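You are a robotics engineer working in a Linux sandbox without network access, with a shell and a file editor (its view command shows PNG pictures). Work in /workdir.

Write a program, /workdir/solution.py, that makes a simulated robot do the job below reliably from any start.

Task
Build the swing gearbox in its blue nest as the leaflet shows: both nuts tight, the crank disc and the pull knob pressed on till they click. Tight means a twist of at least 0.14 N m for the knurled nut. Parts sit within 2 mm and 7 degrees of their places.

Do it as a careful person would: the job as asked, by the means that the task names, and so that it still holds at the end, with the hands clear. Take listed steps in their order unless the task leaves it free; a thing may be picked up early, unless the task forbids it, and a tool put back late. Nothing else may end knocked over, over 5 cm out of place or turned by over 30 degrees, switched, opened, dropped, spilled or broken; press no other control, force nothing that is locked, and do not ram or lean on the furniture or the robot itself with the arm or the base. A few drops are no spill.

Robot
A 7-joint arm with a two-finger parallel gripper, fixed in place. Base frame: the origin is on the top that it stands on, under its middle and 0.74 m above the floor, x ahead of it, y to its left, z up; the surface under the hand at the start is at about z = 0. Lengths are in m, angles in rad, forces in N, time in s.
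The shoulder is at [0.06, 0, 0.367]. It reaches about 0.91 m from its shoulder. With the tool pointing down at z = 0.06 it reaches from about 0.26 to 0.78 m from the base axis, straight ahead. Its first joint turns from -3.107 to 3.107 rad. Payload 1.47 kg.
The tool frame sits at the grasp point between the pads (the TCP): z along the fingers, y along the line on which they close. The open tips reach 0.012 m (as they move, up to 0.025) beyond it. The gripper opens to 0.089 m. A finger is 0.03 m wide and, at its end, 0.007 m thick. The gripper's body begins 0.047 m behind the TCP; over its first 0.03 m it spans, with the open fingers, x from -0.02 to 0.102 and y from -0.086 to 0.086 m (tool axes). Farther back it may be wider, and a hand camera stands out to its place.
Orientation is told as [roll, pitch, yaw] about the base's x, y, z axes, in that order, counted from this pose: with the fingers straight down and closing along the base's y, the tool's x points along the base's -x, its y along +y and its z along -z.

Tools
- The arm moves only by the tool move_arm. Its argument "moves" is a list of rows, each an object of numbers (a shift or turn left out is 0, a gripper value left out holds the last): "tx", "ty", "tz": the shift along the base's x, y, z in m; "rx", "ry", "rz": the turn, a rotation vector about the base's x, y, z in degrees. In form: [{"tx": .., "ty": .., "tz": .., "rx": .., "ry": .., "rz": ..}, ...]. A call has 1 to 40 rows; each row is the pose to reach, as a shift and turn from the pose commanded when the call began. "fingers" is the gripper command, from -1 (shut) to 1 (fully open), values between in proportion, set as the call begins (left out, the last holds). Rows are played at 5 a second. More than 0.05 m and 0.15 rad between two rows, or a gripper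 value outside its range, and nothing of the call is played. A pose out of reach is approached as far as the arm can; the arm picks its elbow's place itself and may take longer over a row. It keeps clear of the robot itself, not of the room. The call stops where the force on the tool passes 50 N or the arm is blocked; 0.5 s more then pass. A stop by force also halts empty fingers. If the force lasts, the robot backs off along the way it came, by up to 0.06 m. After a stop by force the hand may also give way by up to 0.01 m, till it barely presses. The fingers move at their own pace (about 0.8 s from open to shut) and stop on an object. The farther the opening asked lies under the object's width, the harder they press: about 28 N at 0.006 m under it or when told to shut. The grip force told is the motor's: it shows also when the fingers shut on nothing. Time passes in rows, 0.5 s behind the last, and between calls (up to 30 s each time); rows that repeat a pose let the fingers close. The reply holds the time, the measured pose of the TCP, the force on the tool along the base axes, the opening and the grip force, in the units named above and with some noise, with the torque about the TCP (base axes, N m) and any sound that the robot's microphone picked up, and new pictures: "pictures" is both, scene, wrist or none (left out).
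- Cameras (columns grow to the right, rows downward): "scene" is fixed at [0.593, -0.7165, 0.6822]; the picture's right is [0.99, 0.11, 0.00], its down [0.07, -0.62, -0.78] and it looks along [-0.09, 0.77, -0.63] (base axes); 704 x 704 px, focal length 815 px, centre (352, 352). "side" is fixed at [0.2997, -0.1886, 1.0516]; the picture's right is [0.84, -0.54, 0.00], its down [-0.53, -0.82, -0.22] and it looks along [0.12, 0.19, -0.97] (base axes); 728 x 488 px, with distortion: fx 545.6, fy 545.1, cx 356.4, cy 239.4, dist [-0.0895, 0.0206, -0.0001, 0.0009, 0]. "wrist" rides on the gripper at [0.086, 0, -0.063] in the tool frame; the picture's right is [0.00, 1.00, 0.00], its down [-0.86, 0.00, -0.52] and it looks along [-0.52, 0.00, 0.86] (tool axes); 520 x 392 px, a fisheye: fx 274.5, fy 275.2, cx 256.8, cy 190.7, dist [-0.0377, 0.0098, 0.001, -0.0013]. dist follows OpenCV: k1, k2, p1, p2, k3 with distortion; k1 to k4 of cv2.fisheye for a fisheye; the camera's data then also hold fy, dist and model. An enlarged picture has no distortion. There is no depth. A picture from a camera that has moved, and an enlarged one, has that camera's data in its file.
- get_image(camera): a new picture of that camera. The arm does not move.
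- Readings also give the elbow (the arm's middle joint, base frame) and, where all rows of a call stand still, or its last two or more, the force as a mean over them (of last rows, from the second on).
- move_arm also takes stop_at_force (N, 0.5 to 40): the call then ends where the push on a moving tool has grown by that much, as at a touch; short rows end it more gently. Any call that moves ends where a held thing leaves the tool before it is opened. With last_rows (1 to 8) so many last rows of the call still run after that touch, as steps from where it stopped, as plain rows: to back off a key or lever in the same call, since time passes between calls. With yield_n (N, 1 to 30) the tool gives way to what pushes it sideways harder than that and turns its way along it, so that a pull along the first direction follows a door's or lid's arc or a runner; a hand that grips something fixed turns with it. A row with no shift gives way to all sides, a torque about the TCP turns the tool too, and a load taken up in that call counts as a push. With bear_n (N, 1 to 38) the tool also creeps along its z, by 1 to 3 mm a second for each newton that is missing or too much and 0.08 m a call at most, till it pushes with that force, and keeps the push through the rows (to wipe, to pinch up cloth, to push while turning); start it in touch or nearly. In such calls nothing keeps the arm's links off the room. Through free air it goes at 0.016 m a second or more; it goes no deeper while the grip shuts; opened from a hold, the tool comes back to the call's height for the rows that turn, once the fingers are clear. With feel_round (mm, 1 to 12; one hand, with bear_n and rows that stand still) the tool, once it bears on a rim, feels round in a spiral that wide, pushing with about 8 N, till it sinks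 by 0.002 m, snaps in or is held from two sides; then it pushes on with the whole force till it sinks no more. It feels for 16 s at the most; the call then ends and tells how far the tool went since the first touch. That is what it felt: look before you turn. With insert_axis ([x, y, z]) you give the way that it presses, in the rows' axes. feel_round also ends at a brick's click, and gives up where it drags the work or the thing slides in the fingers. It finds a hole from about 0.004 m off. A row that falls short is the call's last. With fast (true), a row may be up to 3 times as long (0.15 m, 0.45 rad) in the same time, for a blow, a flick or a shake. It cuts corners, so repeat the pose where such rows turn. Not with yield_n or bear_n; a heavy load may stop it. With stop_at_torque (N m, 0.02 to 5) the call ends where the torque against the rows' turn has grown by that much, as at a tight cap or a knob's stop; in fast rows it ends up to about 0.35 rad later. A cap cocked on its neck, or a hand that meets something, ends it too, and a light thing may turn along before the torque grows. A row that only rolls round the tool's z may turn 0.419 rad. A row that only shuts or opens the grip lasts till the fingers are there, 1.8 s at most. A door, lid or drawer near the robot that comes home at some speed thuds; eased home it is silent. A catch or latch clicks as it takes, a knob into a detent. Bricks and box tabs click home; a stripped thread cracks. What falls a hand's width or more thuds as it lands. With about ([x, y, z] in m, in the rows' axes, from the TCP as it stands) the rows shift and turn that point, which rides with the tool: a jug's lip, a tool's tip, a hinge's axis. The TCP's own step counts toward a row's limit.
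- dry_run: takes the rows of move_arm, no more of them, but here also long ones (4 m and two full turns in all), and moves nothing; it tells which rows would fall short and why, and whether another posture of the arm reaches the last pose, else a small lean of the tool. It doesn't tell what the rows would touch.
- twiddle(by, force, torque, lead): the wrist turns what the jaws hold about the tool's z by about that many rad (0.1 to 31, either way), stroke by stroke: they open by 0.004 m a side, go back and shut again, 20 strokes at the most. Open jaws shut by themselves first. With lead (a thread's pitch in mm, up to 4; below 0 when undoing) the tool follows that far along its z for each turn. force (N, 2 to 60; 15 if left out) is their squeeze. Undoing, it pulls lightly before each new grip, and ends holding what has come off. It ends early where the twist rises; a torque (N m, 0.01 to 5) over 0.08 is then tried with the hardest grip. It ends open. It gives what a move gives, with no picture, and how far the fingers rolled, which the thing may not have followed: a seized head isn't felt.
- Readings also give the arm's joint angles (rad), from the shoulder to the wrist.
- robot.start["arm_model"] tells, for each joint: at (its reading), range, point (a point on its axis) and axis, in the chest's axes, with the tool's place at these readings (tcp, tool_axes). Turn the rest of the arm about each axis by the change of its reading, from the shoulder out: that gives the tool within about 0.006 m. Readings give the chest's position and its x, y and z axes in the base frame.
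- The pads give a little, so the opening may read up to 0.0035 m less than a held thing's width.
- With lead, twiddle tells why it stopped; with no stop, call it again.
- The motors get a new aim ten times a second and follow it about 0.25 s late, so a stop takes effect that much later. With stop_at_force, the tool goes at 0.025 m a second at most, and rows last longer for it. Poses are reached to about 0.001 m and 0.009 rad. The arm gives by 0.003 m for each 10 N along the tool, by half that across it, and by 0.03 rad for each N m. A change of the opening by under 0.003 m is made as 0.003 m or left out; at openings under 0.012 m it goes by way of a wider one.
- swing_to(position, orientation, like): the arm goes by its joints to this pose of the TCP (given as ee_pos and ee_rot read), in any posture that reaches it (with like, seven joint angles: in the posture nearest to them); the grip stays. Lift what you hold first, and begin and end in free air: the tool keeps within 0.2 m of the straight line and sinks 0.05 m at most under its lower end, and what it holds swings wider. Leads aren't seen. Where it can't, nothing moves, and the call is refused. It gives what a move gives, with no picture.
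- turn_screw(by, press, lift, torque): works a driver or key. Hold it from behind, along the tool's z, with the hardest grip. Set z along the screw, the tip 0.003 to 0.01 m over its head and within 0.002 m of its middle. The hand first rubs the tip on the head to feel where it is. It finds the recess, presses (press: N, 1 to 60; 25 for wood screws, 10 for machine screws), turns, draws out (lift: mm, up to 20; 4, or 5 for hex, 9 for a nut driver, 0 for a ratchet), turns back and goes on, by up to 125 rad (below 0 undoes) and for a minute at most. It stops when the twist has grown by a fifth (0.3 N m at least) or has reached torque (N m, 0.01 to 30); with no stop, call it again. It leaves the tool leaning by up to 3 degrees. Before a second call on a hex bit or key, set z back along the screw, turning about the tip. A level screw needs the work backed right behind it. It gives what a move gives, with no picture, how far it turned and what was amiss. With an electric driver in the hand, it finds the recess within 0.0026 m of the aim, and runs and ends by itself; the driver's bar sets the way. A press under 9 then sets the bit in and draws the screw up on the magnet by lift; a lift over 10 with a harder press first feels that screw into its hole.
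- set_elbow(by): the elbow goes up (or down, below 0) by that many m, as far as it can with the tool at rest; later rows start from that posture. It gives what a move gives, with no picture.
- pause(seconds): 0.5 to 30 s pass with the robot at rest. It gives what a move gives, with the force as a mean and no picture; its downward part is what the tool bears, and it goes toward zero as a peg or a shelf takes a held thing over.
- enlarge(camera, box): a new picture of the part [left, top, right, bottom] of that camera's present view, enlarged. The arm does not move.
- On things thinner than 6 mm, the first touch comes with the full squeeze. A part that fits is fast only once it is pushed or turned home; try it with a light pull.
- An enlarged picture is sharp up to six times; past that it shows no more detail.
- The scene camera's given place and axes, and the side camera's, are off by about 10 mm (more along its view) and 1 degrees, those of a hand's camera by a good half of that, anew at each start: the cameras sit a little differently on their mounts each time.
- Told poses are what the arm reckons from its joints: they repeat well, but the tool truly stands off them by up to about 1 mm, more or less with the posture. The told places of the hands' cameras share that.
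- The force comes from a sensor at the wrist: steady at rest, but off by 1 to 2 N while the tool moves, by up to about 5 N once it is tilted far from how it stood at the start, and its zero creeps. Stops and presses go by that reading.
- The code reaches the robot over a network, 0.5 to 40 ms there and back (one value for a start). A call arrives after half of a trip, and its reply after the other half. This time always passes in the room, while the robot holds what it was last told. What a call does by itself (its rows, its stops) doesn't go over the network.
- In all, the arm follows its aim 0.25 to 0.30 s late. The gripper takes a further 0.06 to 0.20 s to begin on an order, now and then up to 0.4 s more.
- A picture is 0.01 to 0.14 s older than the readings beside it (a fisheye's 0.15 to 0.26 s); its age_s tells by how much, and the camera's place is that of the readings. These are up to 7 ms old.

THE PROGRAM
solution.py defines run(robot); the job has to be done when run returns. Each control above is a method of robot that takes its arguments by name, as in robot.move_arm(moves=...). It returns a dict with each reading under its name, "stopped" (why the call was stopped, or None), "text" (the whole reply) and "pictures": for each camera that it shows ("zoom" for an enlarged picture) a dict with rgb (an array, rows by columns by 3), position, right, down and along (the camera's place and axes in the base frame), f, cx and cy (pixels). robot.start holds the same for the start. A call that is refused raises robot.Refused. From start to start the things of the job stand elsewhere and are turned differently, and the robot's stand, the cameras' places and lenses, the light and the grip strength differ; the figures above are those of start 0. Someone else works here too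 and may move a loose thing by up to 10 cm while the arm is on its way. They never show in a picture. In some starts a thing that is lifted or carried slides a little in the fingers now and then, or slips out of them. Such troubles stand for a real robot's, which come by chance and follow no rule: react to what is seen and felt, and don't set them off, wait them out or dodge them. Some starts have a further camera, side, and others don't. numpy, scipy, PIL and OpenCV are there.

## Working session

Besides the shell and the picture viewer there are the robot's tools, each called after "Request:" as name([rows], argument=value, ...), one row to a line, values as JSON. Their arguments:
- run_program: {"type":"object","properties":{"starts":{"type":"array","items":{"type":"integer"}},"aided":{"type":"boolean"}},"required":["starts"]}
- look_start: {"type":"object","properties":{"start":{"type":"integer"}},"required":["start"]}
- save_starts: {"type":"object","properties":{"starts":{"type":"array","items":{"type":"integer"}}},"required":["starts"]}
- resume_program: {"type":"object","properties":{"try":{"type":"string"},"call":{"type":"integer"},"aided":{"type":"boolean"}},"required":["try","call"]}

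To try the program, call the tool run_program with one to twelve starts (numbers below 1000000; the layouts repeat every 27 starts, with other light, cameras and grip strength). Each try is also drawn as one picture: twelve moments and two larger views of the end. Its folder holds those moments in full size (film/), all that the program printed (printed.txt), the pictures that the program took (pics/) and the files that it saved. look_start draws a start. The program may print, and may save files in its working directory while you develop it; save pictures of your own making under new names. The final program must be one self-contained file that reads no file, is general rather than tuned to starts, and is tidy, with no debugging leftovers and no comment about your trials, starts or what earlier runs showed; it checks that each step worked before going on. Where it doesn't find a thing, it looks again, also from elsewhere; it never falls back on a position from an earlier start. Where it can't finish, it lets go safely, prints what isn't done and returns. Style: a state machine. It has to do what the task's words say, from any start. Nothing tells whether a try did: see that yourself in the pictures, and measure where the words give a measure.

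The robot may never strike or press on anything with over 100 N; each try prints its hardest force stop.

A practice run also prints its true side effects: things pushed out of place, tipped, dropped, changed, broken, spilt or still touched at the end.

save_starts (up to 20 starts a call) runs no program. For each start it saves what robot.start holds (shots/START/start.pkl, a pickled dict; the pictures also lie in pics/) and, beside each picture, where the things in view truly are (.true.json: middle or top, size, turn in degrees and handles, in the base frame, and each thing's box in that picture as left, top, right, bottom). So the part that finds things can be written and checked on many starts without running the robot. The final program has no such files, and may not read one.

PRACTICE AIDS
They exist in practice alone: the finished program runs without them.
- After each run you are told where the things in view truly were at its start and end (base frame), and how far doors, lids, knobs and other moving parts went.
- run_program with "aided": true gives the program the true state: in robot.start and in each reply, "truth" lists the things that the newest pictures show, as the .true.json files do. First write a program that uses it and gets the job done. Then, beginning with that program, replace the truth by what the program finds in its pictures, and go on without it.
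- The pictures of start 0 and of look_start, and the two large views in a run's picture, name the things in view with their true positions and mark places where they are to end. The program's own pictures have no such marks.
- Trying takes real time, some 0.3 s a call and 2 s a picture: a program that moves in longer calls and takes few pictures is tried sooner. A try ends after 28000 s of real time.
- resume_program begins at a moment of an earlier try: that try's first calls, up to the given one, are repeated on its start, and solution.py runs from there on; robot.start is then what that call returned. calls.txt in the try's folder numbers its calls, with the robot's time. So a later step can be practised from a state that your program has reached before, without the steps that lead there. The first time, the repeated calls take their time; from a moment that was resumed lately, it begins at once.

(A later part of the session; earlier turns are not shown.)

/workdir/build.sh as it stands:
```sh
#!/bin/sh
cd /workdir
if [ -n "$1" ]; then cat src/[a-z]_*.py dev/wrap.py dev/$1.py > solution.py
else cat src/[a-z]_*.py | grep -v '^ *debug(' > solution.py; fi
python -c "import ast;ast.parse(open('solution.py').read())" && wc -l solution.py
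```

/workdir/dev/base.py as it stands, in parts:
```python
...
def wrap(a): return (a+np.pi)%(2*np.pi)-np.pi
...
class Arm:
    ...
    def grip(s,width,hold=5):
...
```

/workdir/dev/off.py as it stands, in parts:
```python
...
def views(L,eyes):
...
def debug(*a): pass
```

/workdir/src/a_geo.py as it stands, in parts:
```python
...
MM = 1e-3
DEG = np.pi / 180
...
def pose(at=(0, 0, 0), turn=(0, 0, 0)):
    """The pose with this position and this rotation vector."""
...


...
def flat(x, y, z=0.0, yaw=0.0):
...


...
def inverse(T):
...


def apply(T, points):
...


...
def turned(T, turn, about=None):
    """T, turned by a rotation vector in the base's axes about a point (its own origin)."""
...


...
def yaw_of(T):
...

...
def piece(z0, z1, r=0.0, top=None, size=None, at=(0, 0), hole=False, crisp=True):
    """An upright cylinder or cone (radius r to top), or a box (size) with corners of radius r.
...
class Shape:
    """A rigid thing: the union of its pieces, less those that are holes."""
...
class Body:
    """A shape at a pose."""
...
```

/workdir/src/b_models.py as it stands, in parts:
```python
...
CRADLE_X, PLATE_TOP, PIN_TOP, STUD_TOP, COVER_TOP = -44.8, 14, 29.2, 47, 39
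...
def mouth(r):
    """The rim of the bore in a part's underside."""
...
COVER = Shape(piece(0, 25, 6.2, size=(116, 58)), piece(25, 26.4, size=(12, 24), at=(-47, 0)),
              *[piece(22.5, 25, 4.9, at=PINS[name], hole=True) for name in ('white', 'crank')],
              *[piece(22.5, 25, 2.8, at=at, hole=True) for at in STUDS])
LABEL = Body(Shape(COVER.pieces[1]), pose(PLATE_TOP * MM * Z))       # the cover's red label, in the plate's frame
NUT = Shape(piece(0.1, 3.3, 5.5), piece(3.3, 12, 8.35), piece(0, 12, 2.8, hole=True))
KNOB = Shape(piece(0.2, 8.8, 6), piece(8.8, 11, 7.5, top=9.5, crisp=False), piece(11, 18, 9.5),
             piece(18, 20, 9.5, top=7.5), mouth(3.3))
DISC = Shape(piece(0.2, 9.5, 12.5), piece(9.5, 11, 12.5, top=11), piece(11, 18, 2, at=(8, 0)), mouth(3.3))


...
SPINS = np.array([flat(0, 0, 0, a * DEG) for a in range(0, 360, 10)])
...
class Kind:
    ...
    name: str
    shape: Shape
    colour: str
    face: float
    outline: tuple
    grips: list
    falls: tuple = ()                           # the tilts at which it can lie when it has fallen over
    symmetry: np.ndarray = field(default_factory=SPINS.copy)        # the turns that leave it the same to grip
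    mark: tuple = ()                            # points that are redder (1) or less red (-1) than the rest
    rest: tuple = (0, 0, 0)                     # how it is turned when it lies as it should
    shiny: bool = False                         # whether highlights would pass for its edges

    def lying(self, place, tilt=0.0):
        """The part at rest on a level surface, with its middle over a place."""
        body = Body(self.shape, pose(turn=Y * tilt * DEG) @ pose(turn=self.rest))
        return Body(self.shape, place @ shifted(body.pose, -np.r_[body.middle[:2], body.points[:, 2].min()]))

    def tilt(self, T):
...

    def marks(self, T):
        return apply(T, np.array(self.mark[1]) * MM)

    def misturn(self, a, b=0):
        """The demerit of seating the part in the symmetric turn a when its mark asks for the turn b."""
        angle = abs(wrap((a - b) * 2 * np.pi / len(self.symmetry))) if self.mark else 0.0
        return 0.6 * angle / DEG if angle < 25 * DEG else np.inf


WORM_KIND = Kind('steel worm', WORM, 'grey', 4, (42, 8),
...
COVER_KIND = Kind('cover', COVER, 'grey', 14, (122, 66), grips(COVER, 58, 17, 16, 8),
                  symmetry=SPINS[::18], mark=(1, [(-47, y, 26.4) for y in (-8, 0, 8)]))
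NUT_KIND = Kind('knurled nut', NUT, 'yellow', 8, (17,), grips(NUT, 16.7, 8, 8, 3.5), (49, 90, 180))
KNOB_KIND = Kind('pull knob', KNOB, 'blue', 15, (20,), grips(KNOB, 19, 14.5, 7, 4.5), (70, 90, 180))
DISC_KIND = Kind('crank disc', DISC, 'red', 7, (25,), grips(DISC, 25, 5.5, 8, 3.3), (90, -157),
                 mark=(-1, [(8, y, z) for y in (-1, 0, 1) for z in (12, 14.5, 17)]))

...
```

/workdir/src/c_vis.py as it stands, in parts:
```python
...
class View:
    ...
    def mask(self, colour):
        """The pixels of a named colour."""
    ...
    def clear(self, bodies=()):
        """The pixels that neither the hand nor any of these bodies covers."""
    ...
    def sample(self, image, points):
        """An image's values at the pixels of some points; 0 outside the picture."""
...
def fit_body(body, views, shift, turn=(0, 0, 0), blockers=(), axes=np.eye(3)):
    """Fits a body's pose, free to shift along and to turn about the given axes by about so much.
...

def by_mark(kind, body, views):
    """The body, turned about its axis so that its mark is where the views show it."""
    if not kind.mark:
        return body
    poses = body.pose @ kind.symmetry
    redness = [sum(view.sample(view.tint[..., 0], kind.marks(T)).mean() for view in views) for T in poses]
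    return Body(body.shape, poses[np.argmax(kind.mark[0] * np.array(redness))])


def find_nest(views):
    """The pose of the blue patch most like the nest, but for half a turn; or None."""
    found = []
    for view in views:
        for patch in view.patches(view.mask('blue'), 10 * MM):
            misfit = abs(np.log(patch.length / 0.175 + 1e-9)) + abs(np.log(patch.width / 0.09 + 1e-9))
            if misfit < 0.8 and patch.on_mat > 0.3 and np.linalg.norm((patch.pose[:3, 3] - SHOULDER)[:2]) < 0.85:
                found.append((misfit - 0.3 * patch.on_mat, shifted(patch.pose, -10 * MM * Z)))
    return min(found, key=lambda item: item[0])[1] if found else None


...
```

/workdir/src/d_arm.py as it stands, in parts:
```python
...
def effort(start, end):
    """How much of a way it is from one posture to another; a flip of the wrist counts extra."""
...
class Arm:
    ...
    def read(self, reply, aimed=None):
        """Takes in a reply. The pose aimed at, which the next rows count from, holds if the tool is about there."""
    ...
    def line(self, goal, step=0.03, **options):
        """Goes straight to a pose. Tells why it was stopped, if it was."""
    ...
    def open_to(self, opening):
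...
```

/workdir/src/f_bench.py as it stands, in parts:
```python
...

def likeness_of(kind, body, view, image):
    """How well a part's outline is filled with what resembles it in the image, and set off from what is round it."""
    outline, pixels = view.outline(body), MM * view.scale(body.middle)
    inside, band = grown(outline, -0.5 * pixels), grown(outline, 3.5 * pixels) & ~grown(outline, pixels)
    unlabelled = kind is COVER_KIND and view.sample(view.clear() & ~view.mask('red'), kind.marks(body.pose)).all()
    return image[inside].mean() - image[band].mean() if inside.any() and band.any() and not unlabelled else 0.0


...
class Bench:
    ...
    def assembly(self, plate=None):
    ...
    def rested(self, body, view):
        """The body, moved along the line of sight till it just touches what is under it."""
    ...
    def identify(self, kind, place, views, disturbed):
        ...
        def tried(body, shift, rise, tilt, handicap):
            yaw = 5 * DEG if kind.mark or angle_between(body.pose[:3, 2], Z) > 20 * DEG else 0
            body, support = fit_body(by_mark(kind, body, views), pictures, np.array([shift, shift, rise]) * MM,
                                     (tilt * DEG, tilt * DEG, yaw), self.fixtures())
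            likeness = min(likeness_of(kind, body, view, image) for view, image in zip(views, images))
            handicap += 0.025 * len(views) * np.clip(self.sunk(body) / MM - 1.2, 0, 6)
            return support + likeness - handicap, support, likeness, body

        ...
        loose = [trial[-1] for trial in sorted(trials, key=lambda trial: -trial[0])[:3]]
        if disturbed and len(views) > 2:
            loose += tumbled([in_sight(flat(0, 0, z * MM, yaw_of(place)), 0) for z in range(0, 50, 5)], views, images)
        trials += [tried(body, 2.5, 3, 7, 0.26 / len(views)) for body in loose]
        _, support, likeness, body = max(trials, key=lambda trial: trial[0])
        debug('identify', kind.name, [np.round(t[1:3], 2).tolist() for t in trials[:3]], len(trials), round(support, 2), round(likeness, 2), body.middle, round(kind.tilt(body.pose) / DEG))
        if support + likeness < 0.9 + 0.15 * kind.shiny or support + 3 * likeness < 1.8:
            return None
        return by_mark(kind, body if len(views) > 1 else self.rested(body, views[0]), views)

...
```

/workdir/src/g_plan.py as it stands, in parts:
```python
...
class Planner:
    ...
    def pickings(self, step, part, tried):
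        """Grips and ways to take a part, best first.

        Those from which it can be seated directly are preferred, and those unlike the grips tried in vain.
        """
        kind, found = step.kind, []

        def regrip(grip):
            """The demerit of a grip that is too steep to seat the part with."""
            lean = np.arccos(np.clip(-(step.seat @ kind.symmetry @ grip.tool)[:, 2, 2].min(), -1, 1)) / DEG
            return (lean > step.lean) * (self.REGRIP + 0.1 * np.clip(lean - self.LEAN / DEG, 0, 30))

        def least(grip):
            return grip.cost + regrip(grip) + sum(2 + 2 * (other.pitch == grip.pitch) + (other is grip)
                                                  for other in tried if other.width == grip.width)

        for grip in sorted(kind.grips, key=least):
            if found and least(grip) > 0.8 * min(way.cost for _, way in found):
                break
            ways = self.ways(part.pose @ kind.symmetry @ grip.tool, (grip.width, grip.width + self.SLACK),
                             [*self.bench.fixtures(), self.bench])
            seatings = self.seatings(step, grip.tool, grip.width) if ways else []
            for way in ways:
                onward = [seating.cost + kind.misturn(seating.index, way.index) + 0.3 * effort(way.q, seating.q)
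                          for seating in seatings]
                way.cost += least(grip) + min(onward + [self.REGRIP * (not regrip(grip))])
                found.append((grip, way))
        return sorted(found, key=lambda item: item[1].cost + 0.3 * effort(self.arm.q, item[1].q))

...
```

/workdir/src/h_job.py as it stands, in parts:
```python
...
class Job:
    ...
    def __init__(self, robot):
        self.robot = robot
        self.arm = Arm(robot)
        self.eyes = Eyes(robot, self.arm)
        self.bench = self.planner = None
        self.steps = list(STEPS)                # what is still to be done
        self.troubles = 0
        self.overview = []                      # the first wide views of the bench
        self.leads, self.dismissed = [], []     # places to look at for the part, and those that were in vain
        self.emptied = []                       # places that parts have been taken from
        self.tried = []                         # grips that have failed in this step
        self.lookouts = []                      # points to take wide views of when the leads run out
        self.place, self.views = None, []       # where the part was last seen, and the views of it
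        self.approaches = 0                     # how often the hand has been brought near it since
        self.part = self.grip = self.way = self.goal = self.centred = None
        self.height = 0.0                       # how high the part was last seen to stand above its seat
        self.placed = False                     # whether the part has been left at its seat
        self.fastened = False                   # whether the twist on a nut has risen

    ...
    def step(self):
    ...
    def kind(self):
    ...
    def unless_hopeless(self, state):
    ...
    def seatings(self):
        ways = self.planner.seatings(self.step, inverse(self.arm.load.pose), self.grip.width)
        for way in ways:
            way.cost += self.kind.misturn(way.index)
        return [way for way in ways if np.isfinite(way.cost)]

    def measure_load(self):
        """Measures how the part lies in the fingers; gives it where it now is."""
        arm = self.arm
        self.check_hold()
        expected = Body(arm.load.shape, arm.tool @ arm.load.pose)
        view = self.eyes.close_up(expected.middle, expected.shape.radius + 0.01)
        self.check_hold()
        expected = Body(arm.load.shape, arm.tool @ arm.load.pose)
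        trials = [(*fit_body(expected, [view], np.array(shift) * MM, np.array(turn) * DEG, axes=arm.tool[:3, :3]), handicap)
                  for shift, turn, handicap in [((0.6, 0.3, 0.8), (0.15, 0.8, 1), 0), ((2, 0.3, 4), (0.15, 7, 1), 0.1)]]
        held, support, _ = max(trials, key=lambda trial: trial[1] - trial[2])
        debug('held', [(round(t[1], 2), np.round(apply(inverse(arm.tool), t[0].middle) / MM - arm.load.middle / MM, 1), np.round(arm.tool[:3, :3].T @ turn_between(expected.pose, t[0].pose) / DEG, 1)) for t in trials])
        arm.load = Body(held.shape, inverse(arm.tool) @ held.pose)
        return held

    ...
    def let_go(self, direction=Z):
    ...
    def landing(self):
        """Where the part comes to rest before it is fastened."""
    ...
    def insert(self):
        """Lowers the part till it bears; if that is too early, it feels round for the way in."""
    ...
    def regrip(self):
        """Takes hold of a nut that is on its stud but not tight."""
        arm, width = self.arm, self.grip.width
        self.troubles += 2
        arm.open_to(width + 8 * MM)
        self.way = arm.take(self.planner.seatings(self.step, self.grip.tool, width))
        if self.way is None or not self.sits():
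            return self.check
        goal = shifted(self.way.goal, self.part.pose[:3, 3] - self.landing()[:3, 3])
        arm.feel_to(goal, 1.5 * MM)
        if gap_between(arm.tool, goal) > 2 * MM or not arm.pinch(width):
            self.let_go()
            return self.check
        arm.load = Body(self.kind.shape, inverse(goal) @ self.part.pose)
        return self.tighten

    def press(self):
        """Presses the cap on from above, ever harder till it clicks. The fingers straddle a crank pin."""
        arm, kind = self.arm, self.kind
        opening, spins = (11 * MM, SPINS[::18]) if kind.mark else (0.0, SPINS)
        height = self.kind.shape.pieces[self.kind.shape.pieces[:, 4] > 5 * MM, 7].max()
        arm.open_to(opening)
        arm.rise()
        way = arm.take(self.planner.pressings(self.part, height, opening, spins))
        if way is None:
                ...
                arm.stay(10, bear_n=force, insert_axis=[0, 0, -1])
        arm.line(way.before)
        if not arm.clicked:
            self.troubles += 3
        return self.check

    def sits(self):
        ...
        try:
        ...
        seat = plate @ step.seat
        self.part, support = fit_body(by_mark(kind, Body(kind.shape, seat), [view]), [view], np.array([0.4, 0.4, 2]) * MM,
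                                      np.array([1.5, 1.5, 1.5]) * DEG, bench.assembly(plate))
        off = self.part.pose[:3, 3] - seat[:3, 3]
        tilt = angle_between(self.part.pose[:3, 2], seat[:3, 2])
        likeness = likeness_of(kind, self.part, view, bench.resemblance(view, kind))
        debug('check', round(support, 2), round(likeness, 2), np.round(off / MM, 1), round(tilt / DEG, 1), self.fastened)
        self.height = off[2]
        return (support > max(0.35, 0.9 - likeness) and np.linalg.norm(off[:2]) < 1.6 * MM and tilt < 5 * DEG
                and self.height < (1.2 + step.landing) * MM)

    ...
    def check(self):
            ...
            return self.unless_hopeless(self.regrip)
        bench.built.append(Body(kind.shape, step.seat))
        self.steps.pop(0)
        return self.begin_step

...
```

```bash
cd /workdir && cp -r src dev/src_024 && cat > /tmp/e.py <<'E'
import sys
sys.path.insert(0,'dev'); from sub import sub
sub('b_models.py',[
("""LABEL = Body(Shape(COVER.pieces[1]), pose(PLATE_TOP * MM * Z))       # the cover's red label, in the plate's frame
""","""LABEL = Body(Shape(COVER.pieces[1]), pose(PLATE_TOP * MM * Z))      # the cover's red label, in the plate's frame
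ON_LABEL = np.array([(-47, y, 26.4) for y in (-8, 0, 8)]) * MM      # points on it, in the cover's frame
"""),
("""DISC = Shape(piece(0.2, 9.5, 12.5), piece(9.5, 11, 12.5, top=11), piece(11, 18, 2, at=(8, 0)), mouth(3.3))
""","""DISC = Shape(piece(0.2, 9.5, 12.5), piece(9.5, 11, 12.5, top=11), piece(11, 18, 2, at=(7.5, 0), crisp=False),
             mouth(3.3))
CRANK_PIN = Shape(piece(11, 18, 2, at=(7.5, 0)))
"""),
("""    mark: tuple = ()                            # points that are redder (1) or less red (-1) than the rest
""","""    keyed: bool = False                         # whether only one of these turns is right in its seat
"""),
("""    def marks(self, T):
        return apply(T, np.array(self.mark[1]) * MM)

    def misturn(self, a, b=0):
        \"\"\"The demerit of seating the part in the symmetric turn a when its mark asks for the turn b.\"\"\"
        angle = abs(wrap((a - b) * 2 * np.pi / len(self.symmetry))) if self.mark else 0.0
        return 0.6 * angle / DEG if angle < 25 * DEG else np.inf

""",""),
("""symmetry=SPINS[::18], mark=(1, [(-47, y, 26.4) for y in (-8, 0, 8)]))""","symmetry=SPINS[::18], keyed=True)"),
("""(90, -157),
                 mark=(-1, [(8, y, z) for y in (-1, 0, 1) for z in (12, 14.5, 17)]))""","(90, -157), keyed=True)"),
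])
s=open('src/c_vis.py').read()
a=s.index('def by_mark'); b=s.index('def find_nest')
s=s[:a]+'''def by_label(body, views):
    """The body; if it is the cover, that way round which puts its label where the views are redder."""
    def redness(T):
        return sum(view.sample(view.tint[..., 0], apply(T, ON_LABEL)).mean() for view in views)

    return Body(COVER, max(body.pose @ SPINS[::18], key=redness)) if body.shape is COVER else body


def by_pin(body, view):
    """The body; if it is the crank disc and about upright, turned so that its pin is where the view shows it."""
    if body.shape is not DISC or body.pose[2, 2] < 0.5:
        return body
    steel = view.clear() & ~view.mask('red')
    top = (CRANK_PIN.points + CRANK_PIN.middle) * [0.5, 0.5, 0] + CRANK_PIN.high * Z
    trials = [fit_body(Body(CRANK_PIN, T), [view], np.array([0.4, 0.7, 0.3]) * MM, axes=T[:3, :3])
              for T in body.pose @ SPINS]
    pin, _ = max(trials, key=lambda trial: trial[1] + 0.5 * view.sample(steel, apply(trial[0].pose, top)).mean())
    x, y, _ = apply(inverse(body.pose), pin.middle)
    return Body(DISC, body.pose @ flat(0, 0, 0, np.arctan2(y, x)))


'''+s[b:]
open('src/c_vis.py','w').write(s)
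sub('f_bench.py',[
("""    unlabelled = kind is COVER_KIND and view.sample(view.clear() & ~view.mask('red'), kind.marks(body.pose)).all()
""","""    unlabelled = body.shape is COVER and view.sample(view.clear() & ~view.mask('red'), apply(body.pose, ON_LABEL)).all()
"""),
("def likeness_of(kind, body, view, image):","def likeness_of(body, view, image):"),
("min(likeness_of(kind, body, view, image)","min(likeness_of(body, view, image)"),
("yaw = 5 * DEG if kind.mark or","yaw = 5 * DEG if kind.keyed or"),
("fit_body(by_mark(kind, body, views), pictures","fit_body(by_label(body, views), pictures"),
("return by_mark(kind, body if len(views) > 1 else self.rested(body, views[0]), views)",
 "body = by_pin(by_label(body, views), views[-1])\n        return body if len(views) > 1 else self.rested(body, views[0])"),
])
sub('g_plan.py',[
("""                onward = [seating.cost + kind.misturn(seating.index, way.index) + 0.3 * effort(way.q, seating.q)
                          for seating in seatings]
""","""                onward = [seating.cost + 0.3 * effort(way.q, seating.q) for seating in seatings
                          if seating.index == way.index or not kind.keyed]
"""),
])
sub('h_job.py',[
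("""        for way in ways:
            way.cost += self.kind.misturn(way.index)
        return [way for way in ways if np.isfinite(way.cost)]
""","""        return [way for way in ways if way.index == 0 or not self.kind.keyed]
"""),
("""        held, support, _ = max(trials, key=lambda trial: trial[1] - trial[2])
""","""        held = by_pin(max(trials, key=lambda trial: trial[1] - trial[2])[0], view)
"""),
("""        self.height = 0.0                       # how high the part was last seen to stand above its seat
""","""        self.height = self.misturn = 0.0        # how high above its seat the part was last seen, and how far turned
"""),
("""Takes hold of a nut that is on its stud but not tight.""","""Takes hold of a part in its place: a nut that is not tight, or the disc if its pin points amiss."""),
("""        arm.load = Body(self.kind.shape, inverse(goal) @ self.part.pose)
        return self.tighten
""","""        arm.load = Body(self.kind.shape, inverse(goal) @ self.part.pose)
        return self.tighten if self.step.fastening == 'screw' else self.true_up

    def true_up(self):
        \"\"\"Turns the held disc, gently, till its pin points as on the leaflet.\"\"\"
        self.arm.line(turned(self.arm.aimed, -self.misturn * Z, self.part.middle), stop_at_torque=0.15)
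        self.let_go()
        return self.check
"""),
("(11 * MM, SPINS[::18]) if kind.mark else","(11 * MM, SPINS[::18]) if kind.keyed else"),
("""        height = self.kind.shape.pieces[self.kind.shape.pieces[:, 4] > 5 * MM, 7].max()""","""        height = kind.shape.pieces[kind.shape.pieces[:, 4] > 5 * MM, 7].max()"""),
("""        arm.line(way.before)
        if not arm.clicked:
""","""        arm.line(way.before)
        arm.open_to(self.grip.width + 8 * MM)
        if not arm.clicked:
"""),
("""        self.part, support = fit_body(by_mark(kind, Body(kind.shape, seat), [view]), [view], np.array([0.4, 0.4, 2]) * MM,
                                      np.array([1.5, 1.5, 1.5]) * DEG, bench.assembly(plate))
""","""        part, support = fit_body(Body(kind.shape, seat), [view], np.array([0.4, 0.4, 2]) * MM, [1.5 * DEG] * 3,
                                 bench.assembly(plate))
        self.part = by_pin(part, view)
"""),
("likeness_of(kind, self.part,","likeness_of(self.part,"),
("""        self.height = off[2]
""","""        self.height, self.misturn = off[2], yaw_of(inverse(seat) @ self.part.pose)
        debug('misturn', round(self.misturn / DEG, 1))
"""),
("""        bench.built.append(Body(kind.shape, step.seat))
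""","""        if kind is DISC_KIND and abs(self.misturn) > 3.5 * DEG + 0.5 * DEG * self.troubles:
            return self.unless_hopeless(self.regrip)
        bench.built.append(Body(kind.shape, step.seat))
"""),
])
E
python3 /tmp/e.py && grep -n "mark" src/*.py; cat dev/r9.py; cat dev/r8.py | head -60
```

```text
import warnings; warnings.simplefilter('ignore')
NAME = {WORM_KIND.name: 'steel worm', COVER_KIND.name: 'gearbox cover', CRANK_KIND.name: 'crank gear', IDLER_KIND.name: 'idler gear', WHITE_KIND.name: 'worm gear', NUT_KIND.name: 'knurled nut', KNOB_KIND.name: 'pull knob', DISC_KIND.name: 'crank disc'}
def truth_of(job):
    ts = [t for t in job.robot.truth if t['name'] == NAME[job.kind.name]]
    return [(np.round(apply(inverse(job.bench.plate), t['centre']) / MM).astype(int).tolist(), t['tilt']) for t in ts]
class Dropper(Job):
    def grasp(s):
        if s.dropped_once: debug('TRUTH', truth_of(s), np.round(apply(inverse(s.bench.plate), s.part.middle) / MM), round(s.kind.tilt(s.part.pose) / DEG))
        return super().grasp()
    def insert(s):
        arm = s.arm
        if not s.dropped_once and 9 - len(s.steps) in s.which:
            s.dropped_once = True
            d = np.r_[s.rnd.normal(size=2) * s.rnd.choice([0.002, 0.012, 0.02]), 0]
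            arm.line(shifted(arm.aimed, d)); arm.stay(2, opening=min(0.089, s.grip.width + 0.012)); arm.stay(3, opening=s.grip.width - 0.008)
            s.sight0 = s.eyes.close_up(apply(s.bench.plate, 0.02 * Z), 0.12)
            print('DROP', s.kind.name, np.round(d / MM)[:2], truth_of(s)); debug('DROP', s.kind.name, truth_of(s))
        return super().insert()
    def begin_step(s):
        s.dropped_once = False
        if 9 - len(s.steps) > max(s.which): s.steps = []
        return super().begin_step()
def run(robot):
    spy = Spy(robot); job = Dropper(spy); job.rnd = np.random.default_rng(int(abs(robot.start['ee_pos'][1]) * 1e4))
    job.which = WHICH[job.rnd.integers(len(WHICH))]
    try: job.run()
    except Exception: traceback.print_exc(); debug(traceback.format_exc())
    if job.steps:
        debug('EXTRA'); job.arm.open_to(0.03)
        for k in range(3):
            c = apply(job.bench.plate, 0.02 * Z)
            if job.eyes.try_to_see(c, 0.19, (5, 12), apply(SPINS[12 * k], X)): job.eyes.close_up(c, 0.08)
        print('END', job.kind.name, truth_of(job))
    spy.save(); pickle.dump((job.eyes.trim, job.bench.nest.pose, job.bench.plate, job.arm.furniture[1].pose), open('cal.pkl', 'wb'))
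WHICH = [(0, 1, 2, 3, 4), (1, 2, 3, 4), (2, 3, 4), (3, 4), (4,)]
import re
def run(robot):
    arm = Arm(robot); arm.floor = 0.05; out = []
    for opening in (0.089, 0.018):
        arm.open_to(opening)
        for yaw in range(0, 360, 30):
            T = flat(0.06, -0.29, 0.2, yaw * DEG) @ DOWN
            i, q, s = arm.chain.postures([T]); s = s + 5 * (np.abs(q[:, 4]) < 1.5) + effort(arm.q, q)
            if not any(arm.travel(T, q[k]) for k in np.argsort(s)): print('no', yaw); continue
            line = []
            for z in (0.02, 0.035, 0.05, 0.065, 0.08, 0.095):
                ds = np.arange(0, 40) * 0.004
                r = robot.dry_run(moves=[dict(tz=z - 0.2, ty=float(d)) for d in ds])
                m = re.search(r'row (\d+): ([^;]*)', r['text'])
                if not m: line.append(r['text'][:100]); continue
                P = shifted(T, (0, ds[int(m[1]) - 1], z - 0.2))
                out.append((opening, P, m[2], r['text'][:600]))
                line.append('%d:%d/%d%s' % ((-0.122 - P[1, 3]) / MM, room([P], opening, ROBOT)[0] / MM, room([P], 0.089, ROBOT)[0] / MM, '' if 'body' in m[2] else '?'))
            print(opening, yaw, round(arm.q[4], 1), *line)
    print(out[0][3]); pickle.dump(out, open('dry.pkl', 'wb'))
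```

```bash
cd /workdir && head -c 1500 dev/r6.py; echo ------; head -c 1200 dev/r5.py; echo -----; for r in runs/023_*; do echo $r $(grep -A2 "^STEP" $r/debug.txt | grep -o "#[0-9]*" | tr '\n' ' '); done
```

```text
def run(robot):
    spy = Spy(robot); job = Job(spy); arm = job.arm
    rnd = np.random.default_rng(int(abs(robot.start['ee_pos'][1]) * 1e4))
    NAME = {CRANK_KIND.name: 'crank gear', IDLER_KIND.name: 'idler gear', WHITE_KIND.name: 'worm gear', NUT_KIND.name: 'knurled nut', KNOB_KIND.name: 'pull knob', DISC_KIND.name: 'crank disc'}
    job.start(); job.survey(); marks = []
    for step in [STEPS[i] for i in (1, 2, 3, 5, 7, 8)]:
        try:
            job.steps = [step]; state = job.begin_step
            while state != job.carry: state = state()
            kind = step.kind
            b = job.bench
            spots = b.grid[::10, ::10].reshape(-1, 3)
            gaps = np.min([body.distance(spots + 3 * MM * Z) for body in [b, *b.fixtures()]], 0)
            gaps = np.min([gaps, *[body.distance(spots + 0.07 * Z) - 0.08 for body in b.furniture + ROBOT]], 0)
            r = np.linalg.norm((spots - SHOULDER)[:, :2], axis=1)
            spot = spots[np.argmax(np.minimum(gaps, 0.09) - 0.5 * np.abs(r - 0.5) + 0.02 * rnd.random(len(r)))] * [1, 1, 0]
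            want = rnd.uniform(75, 115)
            tools, costs = [], []
            for lean in range(60, 121, 10):
                for az in range(-90, 91, 30):
                    for h in (0.07, 0.09, 0.11, 0.14):
                        d = apply(flat(0, 0, 0, az * DEG), outward(spot)); z = d * np.sin(lean * DEG) - Z * np.cos(lean * DEG); y = unit(np.cross(d, Z)); x = np.cross(y, z)
                        if x[2] < 0: x, y = -------
def run(robot):
    spy = Spy(robot)
    arm = Arm.__new__(Arm); arm.robot = spy; arm.clicked = False; arm.read(robot.start)
    square = arm.tool; S = 2.0
    for stroke in range(1, 30):
        r = arm.read(spy.twiddle(by=S, force=15, torque=0.19, lead=0.8))
        print(stroke, r['clock'], r['fingers rolled'], r['strokes'], arm.q[[0, 2, 4, 6]], (arm.tool - square)[:3, 3] / MM, angle_between(arm.tool[:3, 2], square[:3, 2]) / DEG, r['opening'], r['stopped'])
        if r['stopped']: break
        goal = shifted(square, -Z * min(4.7, stroke * S / 2 / np.pi * 0.8) * MM)
        start = arm.aimed; turn, shift = turn_between(start, goal), goal[:3, 3] - start[:3, 3]
        r = arm.play([shifted(turned(start, s * turn), s * shift) for s in np.arange(1, 7) / 6], fast=True)
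        print('      back', r['clock'], arm.q[[0, 2, 4, 6]], (arm.tool - goal)[:3, 3] / MM, turn_between(goal, arm.tool) / DEG, r['stopped'])
    print(arm.line(shifted(arm.aimed, 0.03 * Z)))
    spy.save()
-----
runs/023_start111 #13 #44 #71 #94 #116 #140 #183 #224 #259
runs/023_start113 #14 #46 #75 #129 #152 #177 #223 #264 #295
runs/023_start115 #13 #72 #97 #118 #146 #170 #215 #261 #293
runs/023_start116 #14 #43 #78 #99 #121 #145 #233 #271 #301
runs/023_start117 #14 #43 #67 #90 #128 #153 #195 #236 #269
runs/023_start119 #14 #67 #91 #113 #146 #178 #347 #378
runs/023_start120 #13 #38 #62 #84 #106 #130 #176 #220 #253
runs/023_start126 #14 #37 #61 #83 #105 #129 #171 #209 #240
runs/023_start130 #13 #36 #77 #100 #124 #150 #189 #230 #262
runs/023_start131 #15 #41 #143 #167 #193 #234 #278 #307
runs/023_start132 #138 #166 #189 #212 #236 #279 #317 #348
runs/023_start134 #13 #40 #108 #130 #152 #177 #220 #262 #292
```

```bash
cd /workdir && python3 - <<'E'
s=open('dev/r9.py').read()
s=s.replace("if 9 - len(s.steps) > max(s.which): s.steps = []","if 5 > max(s.which) < 9 - len(s.steps): s.steps = []")
s=s.replace("        return super().insert()","        if s.kind is DISC_KIND and 8 not in s.which: s.goal = turned(s.goal, 10 * DEG * Z, s.landing()[:3, 3])\n        return super().insert()\n    def true_up(s):\n        print('TRUE_UP', round(s.misturn / DEG, 1)); return super().true_up()")
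s=s[:s.index('WHICH = [')]+"WHICH = [(5, 8), (6, 8), (7, 8), (5, 7), (6, 7)]\n"
open('dev/r9.py','w').write(s)
E
./build.sh r9; cat > dev/t_pin4.py <<'E'
from dev.t_pin import *
rng=np.random.default_rng(0); E={}
for name,state,call,rgb,d,T in D:
    v=mk(rgb,d); b=Body(DISC,T@flat(0,0,0,rng.uniform(-3,3)))
    b,s=fit_body(b,[v],(0.5*MM,)*3,(DEG,)*3)
    a=by_pin(b,v)
    E.setdefault(state+str(v.opening>0.02),[]).append([wrap(yaw_of(a.pose)-yaw_of(T))/DEG,s*100])
for k,e in E.items():
    e=np.array(e); print(k,np.round(np.sort(e[:,0])).astype(int).tolist(),e[:,1].min().round())
E
./py -m dev.t_pin4
```

```text
2001 solution.py
findFalse [-7, -6, -6, -5, -4, -3, -2, -1, -1, 0, 0, 0, 0, 0, 0, 0, 1, 2, 2, 5] 76.0
approachTrue [-4, -2, -2, -2, -2, -2, -2, -2, -1, -1, -1, 0, 0, 0, 1, 1, 1, 1, 2, 3, 3] 80.0
findTrue [5] 93.0
aimTrue [-2, -1, -1, -1, 0, 0, 0, 0, 0, 0, 0, 0, 0, 1, 2, 2, 2, 2, 3] 81.0
checkTrue [-4, -2, -2, -2, -1, -1, -1, -1, 0, 0, 0, 0, 0, 1, 1, 1, 2, 2, 2] 72.0
checkFalse [-5, -1, -1, -1, -1, 0, 0, 0, 1, 1, 1, 1, 1, 5, 5, 5, 7, 7, 130] 74.0
insertTrue [0, 0] 85.0
```

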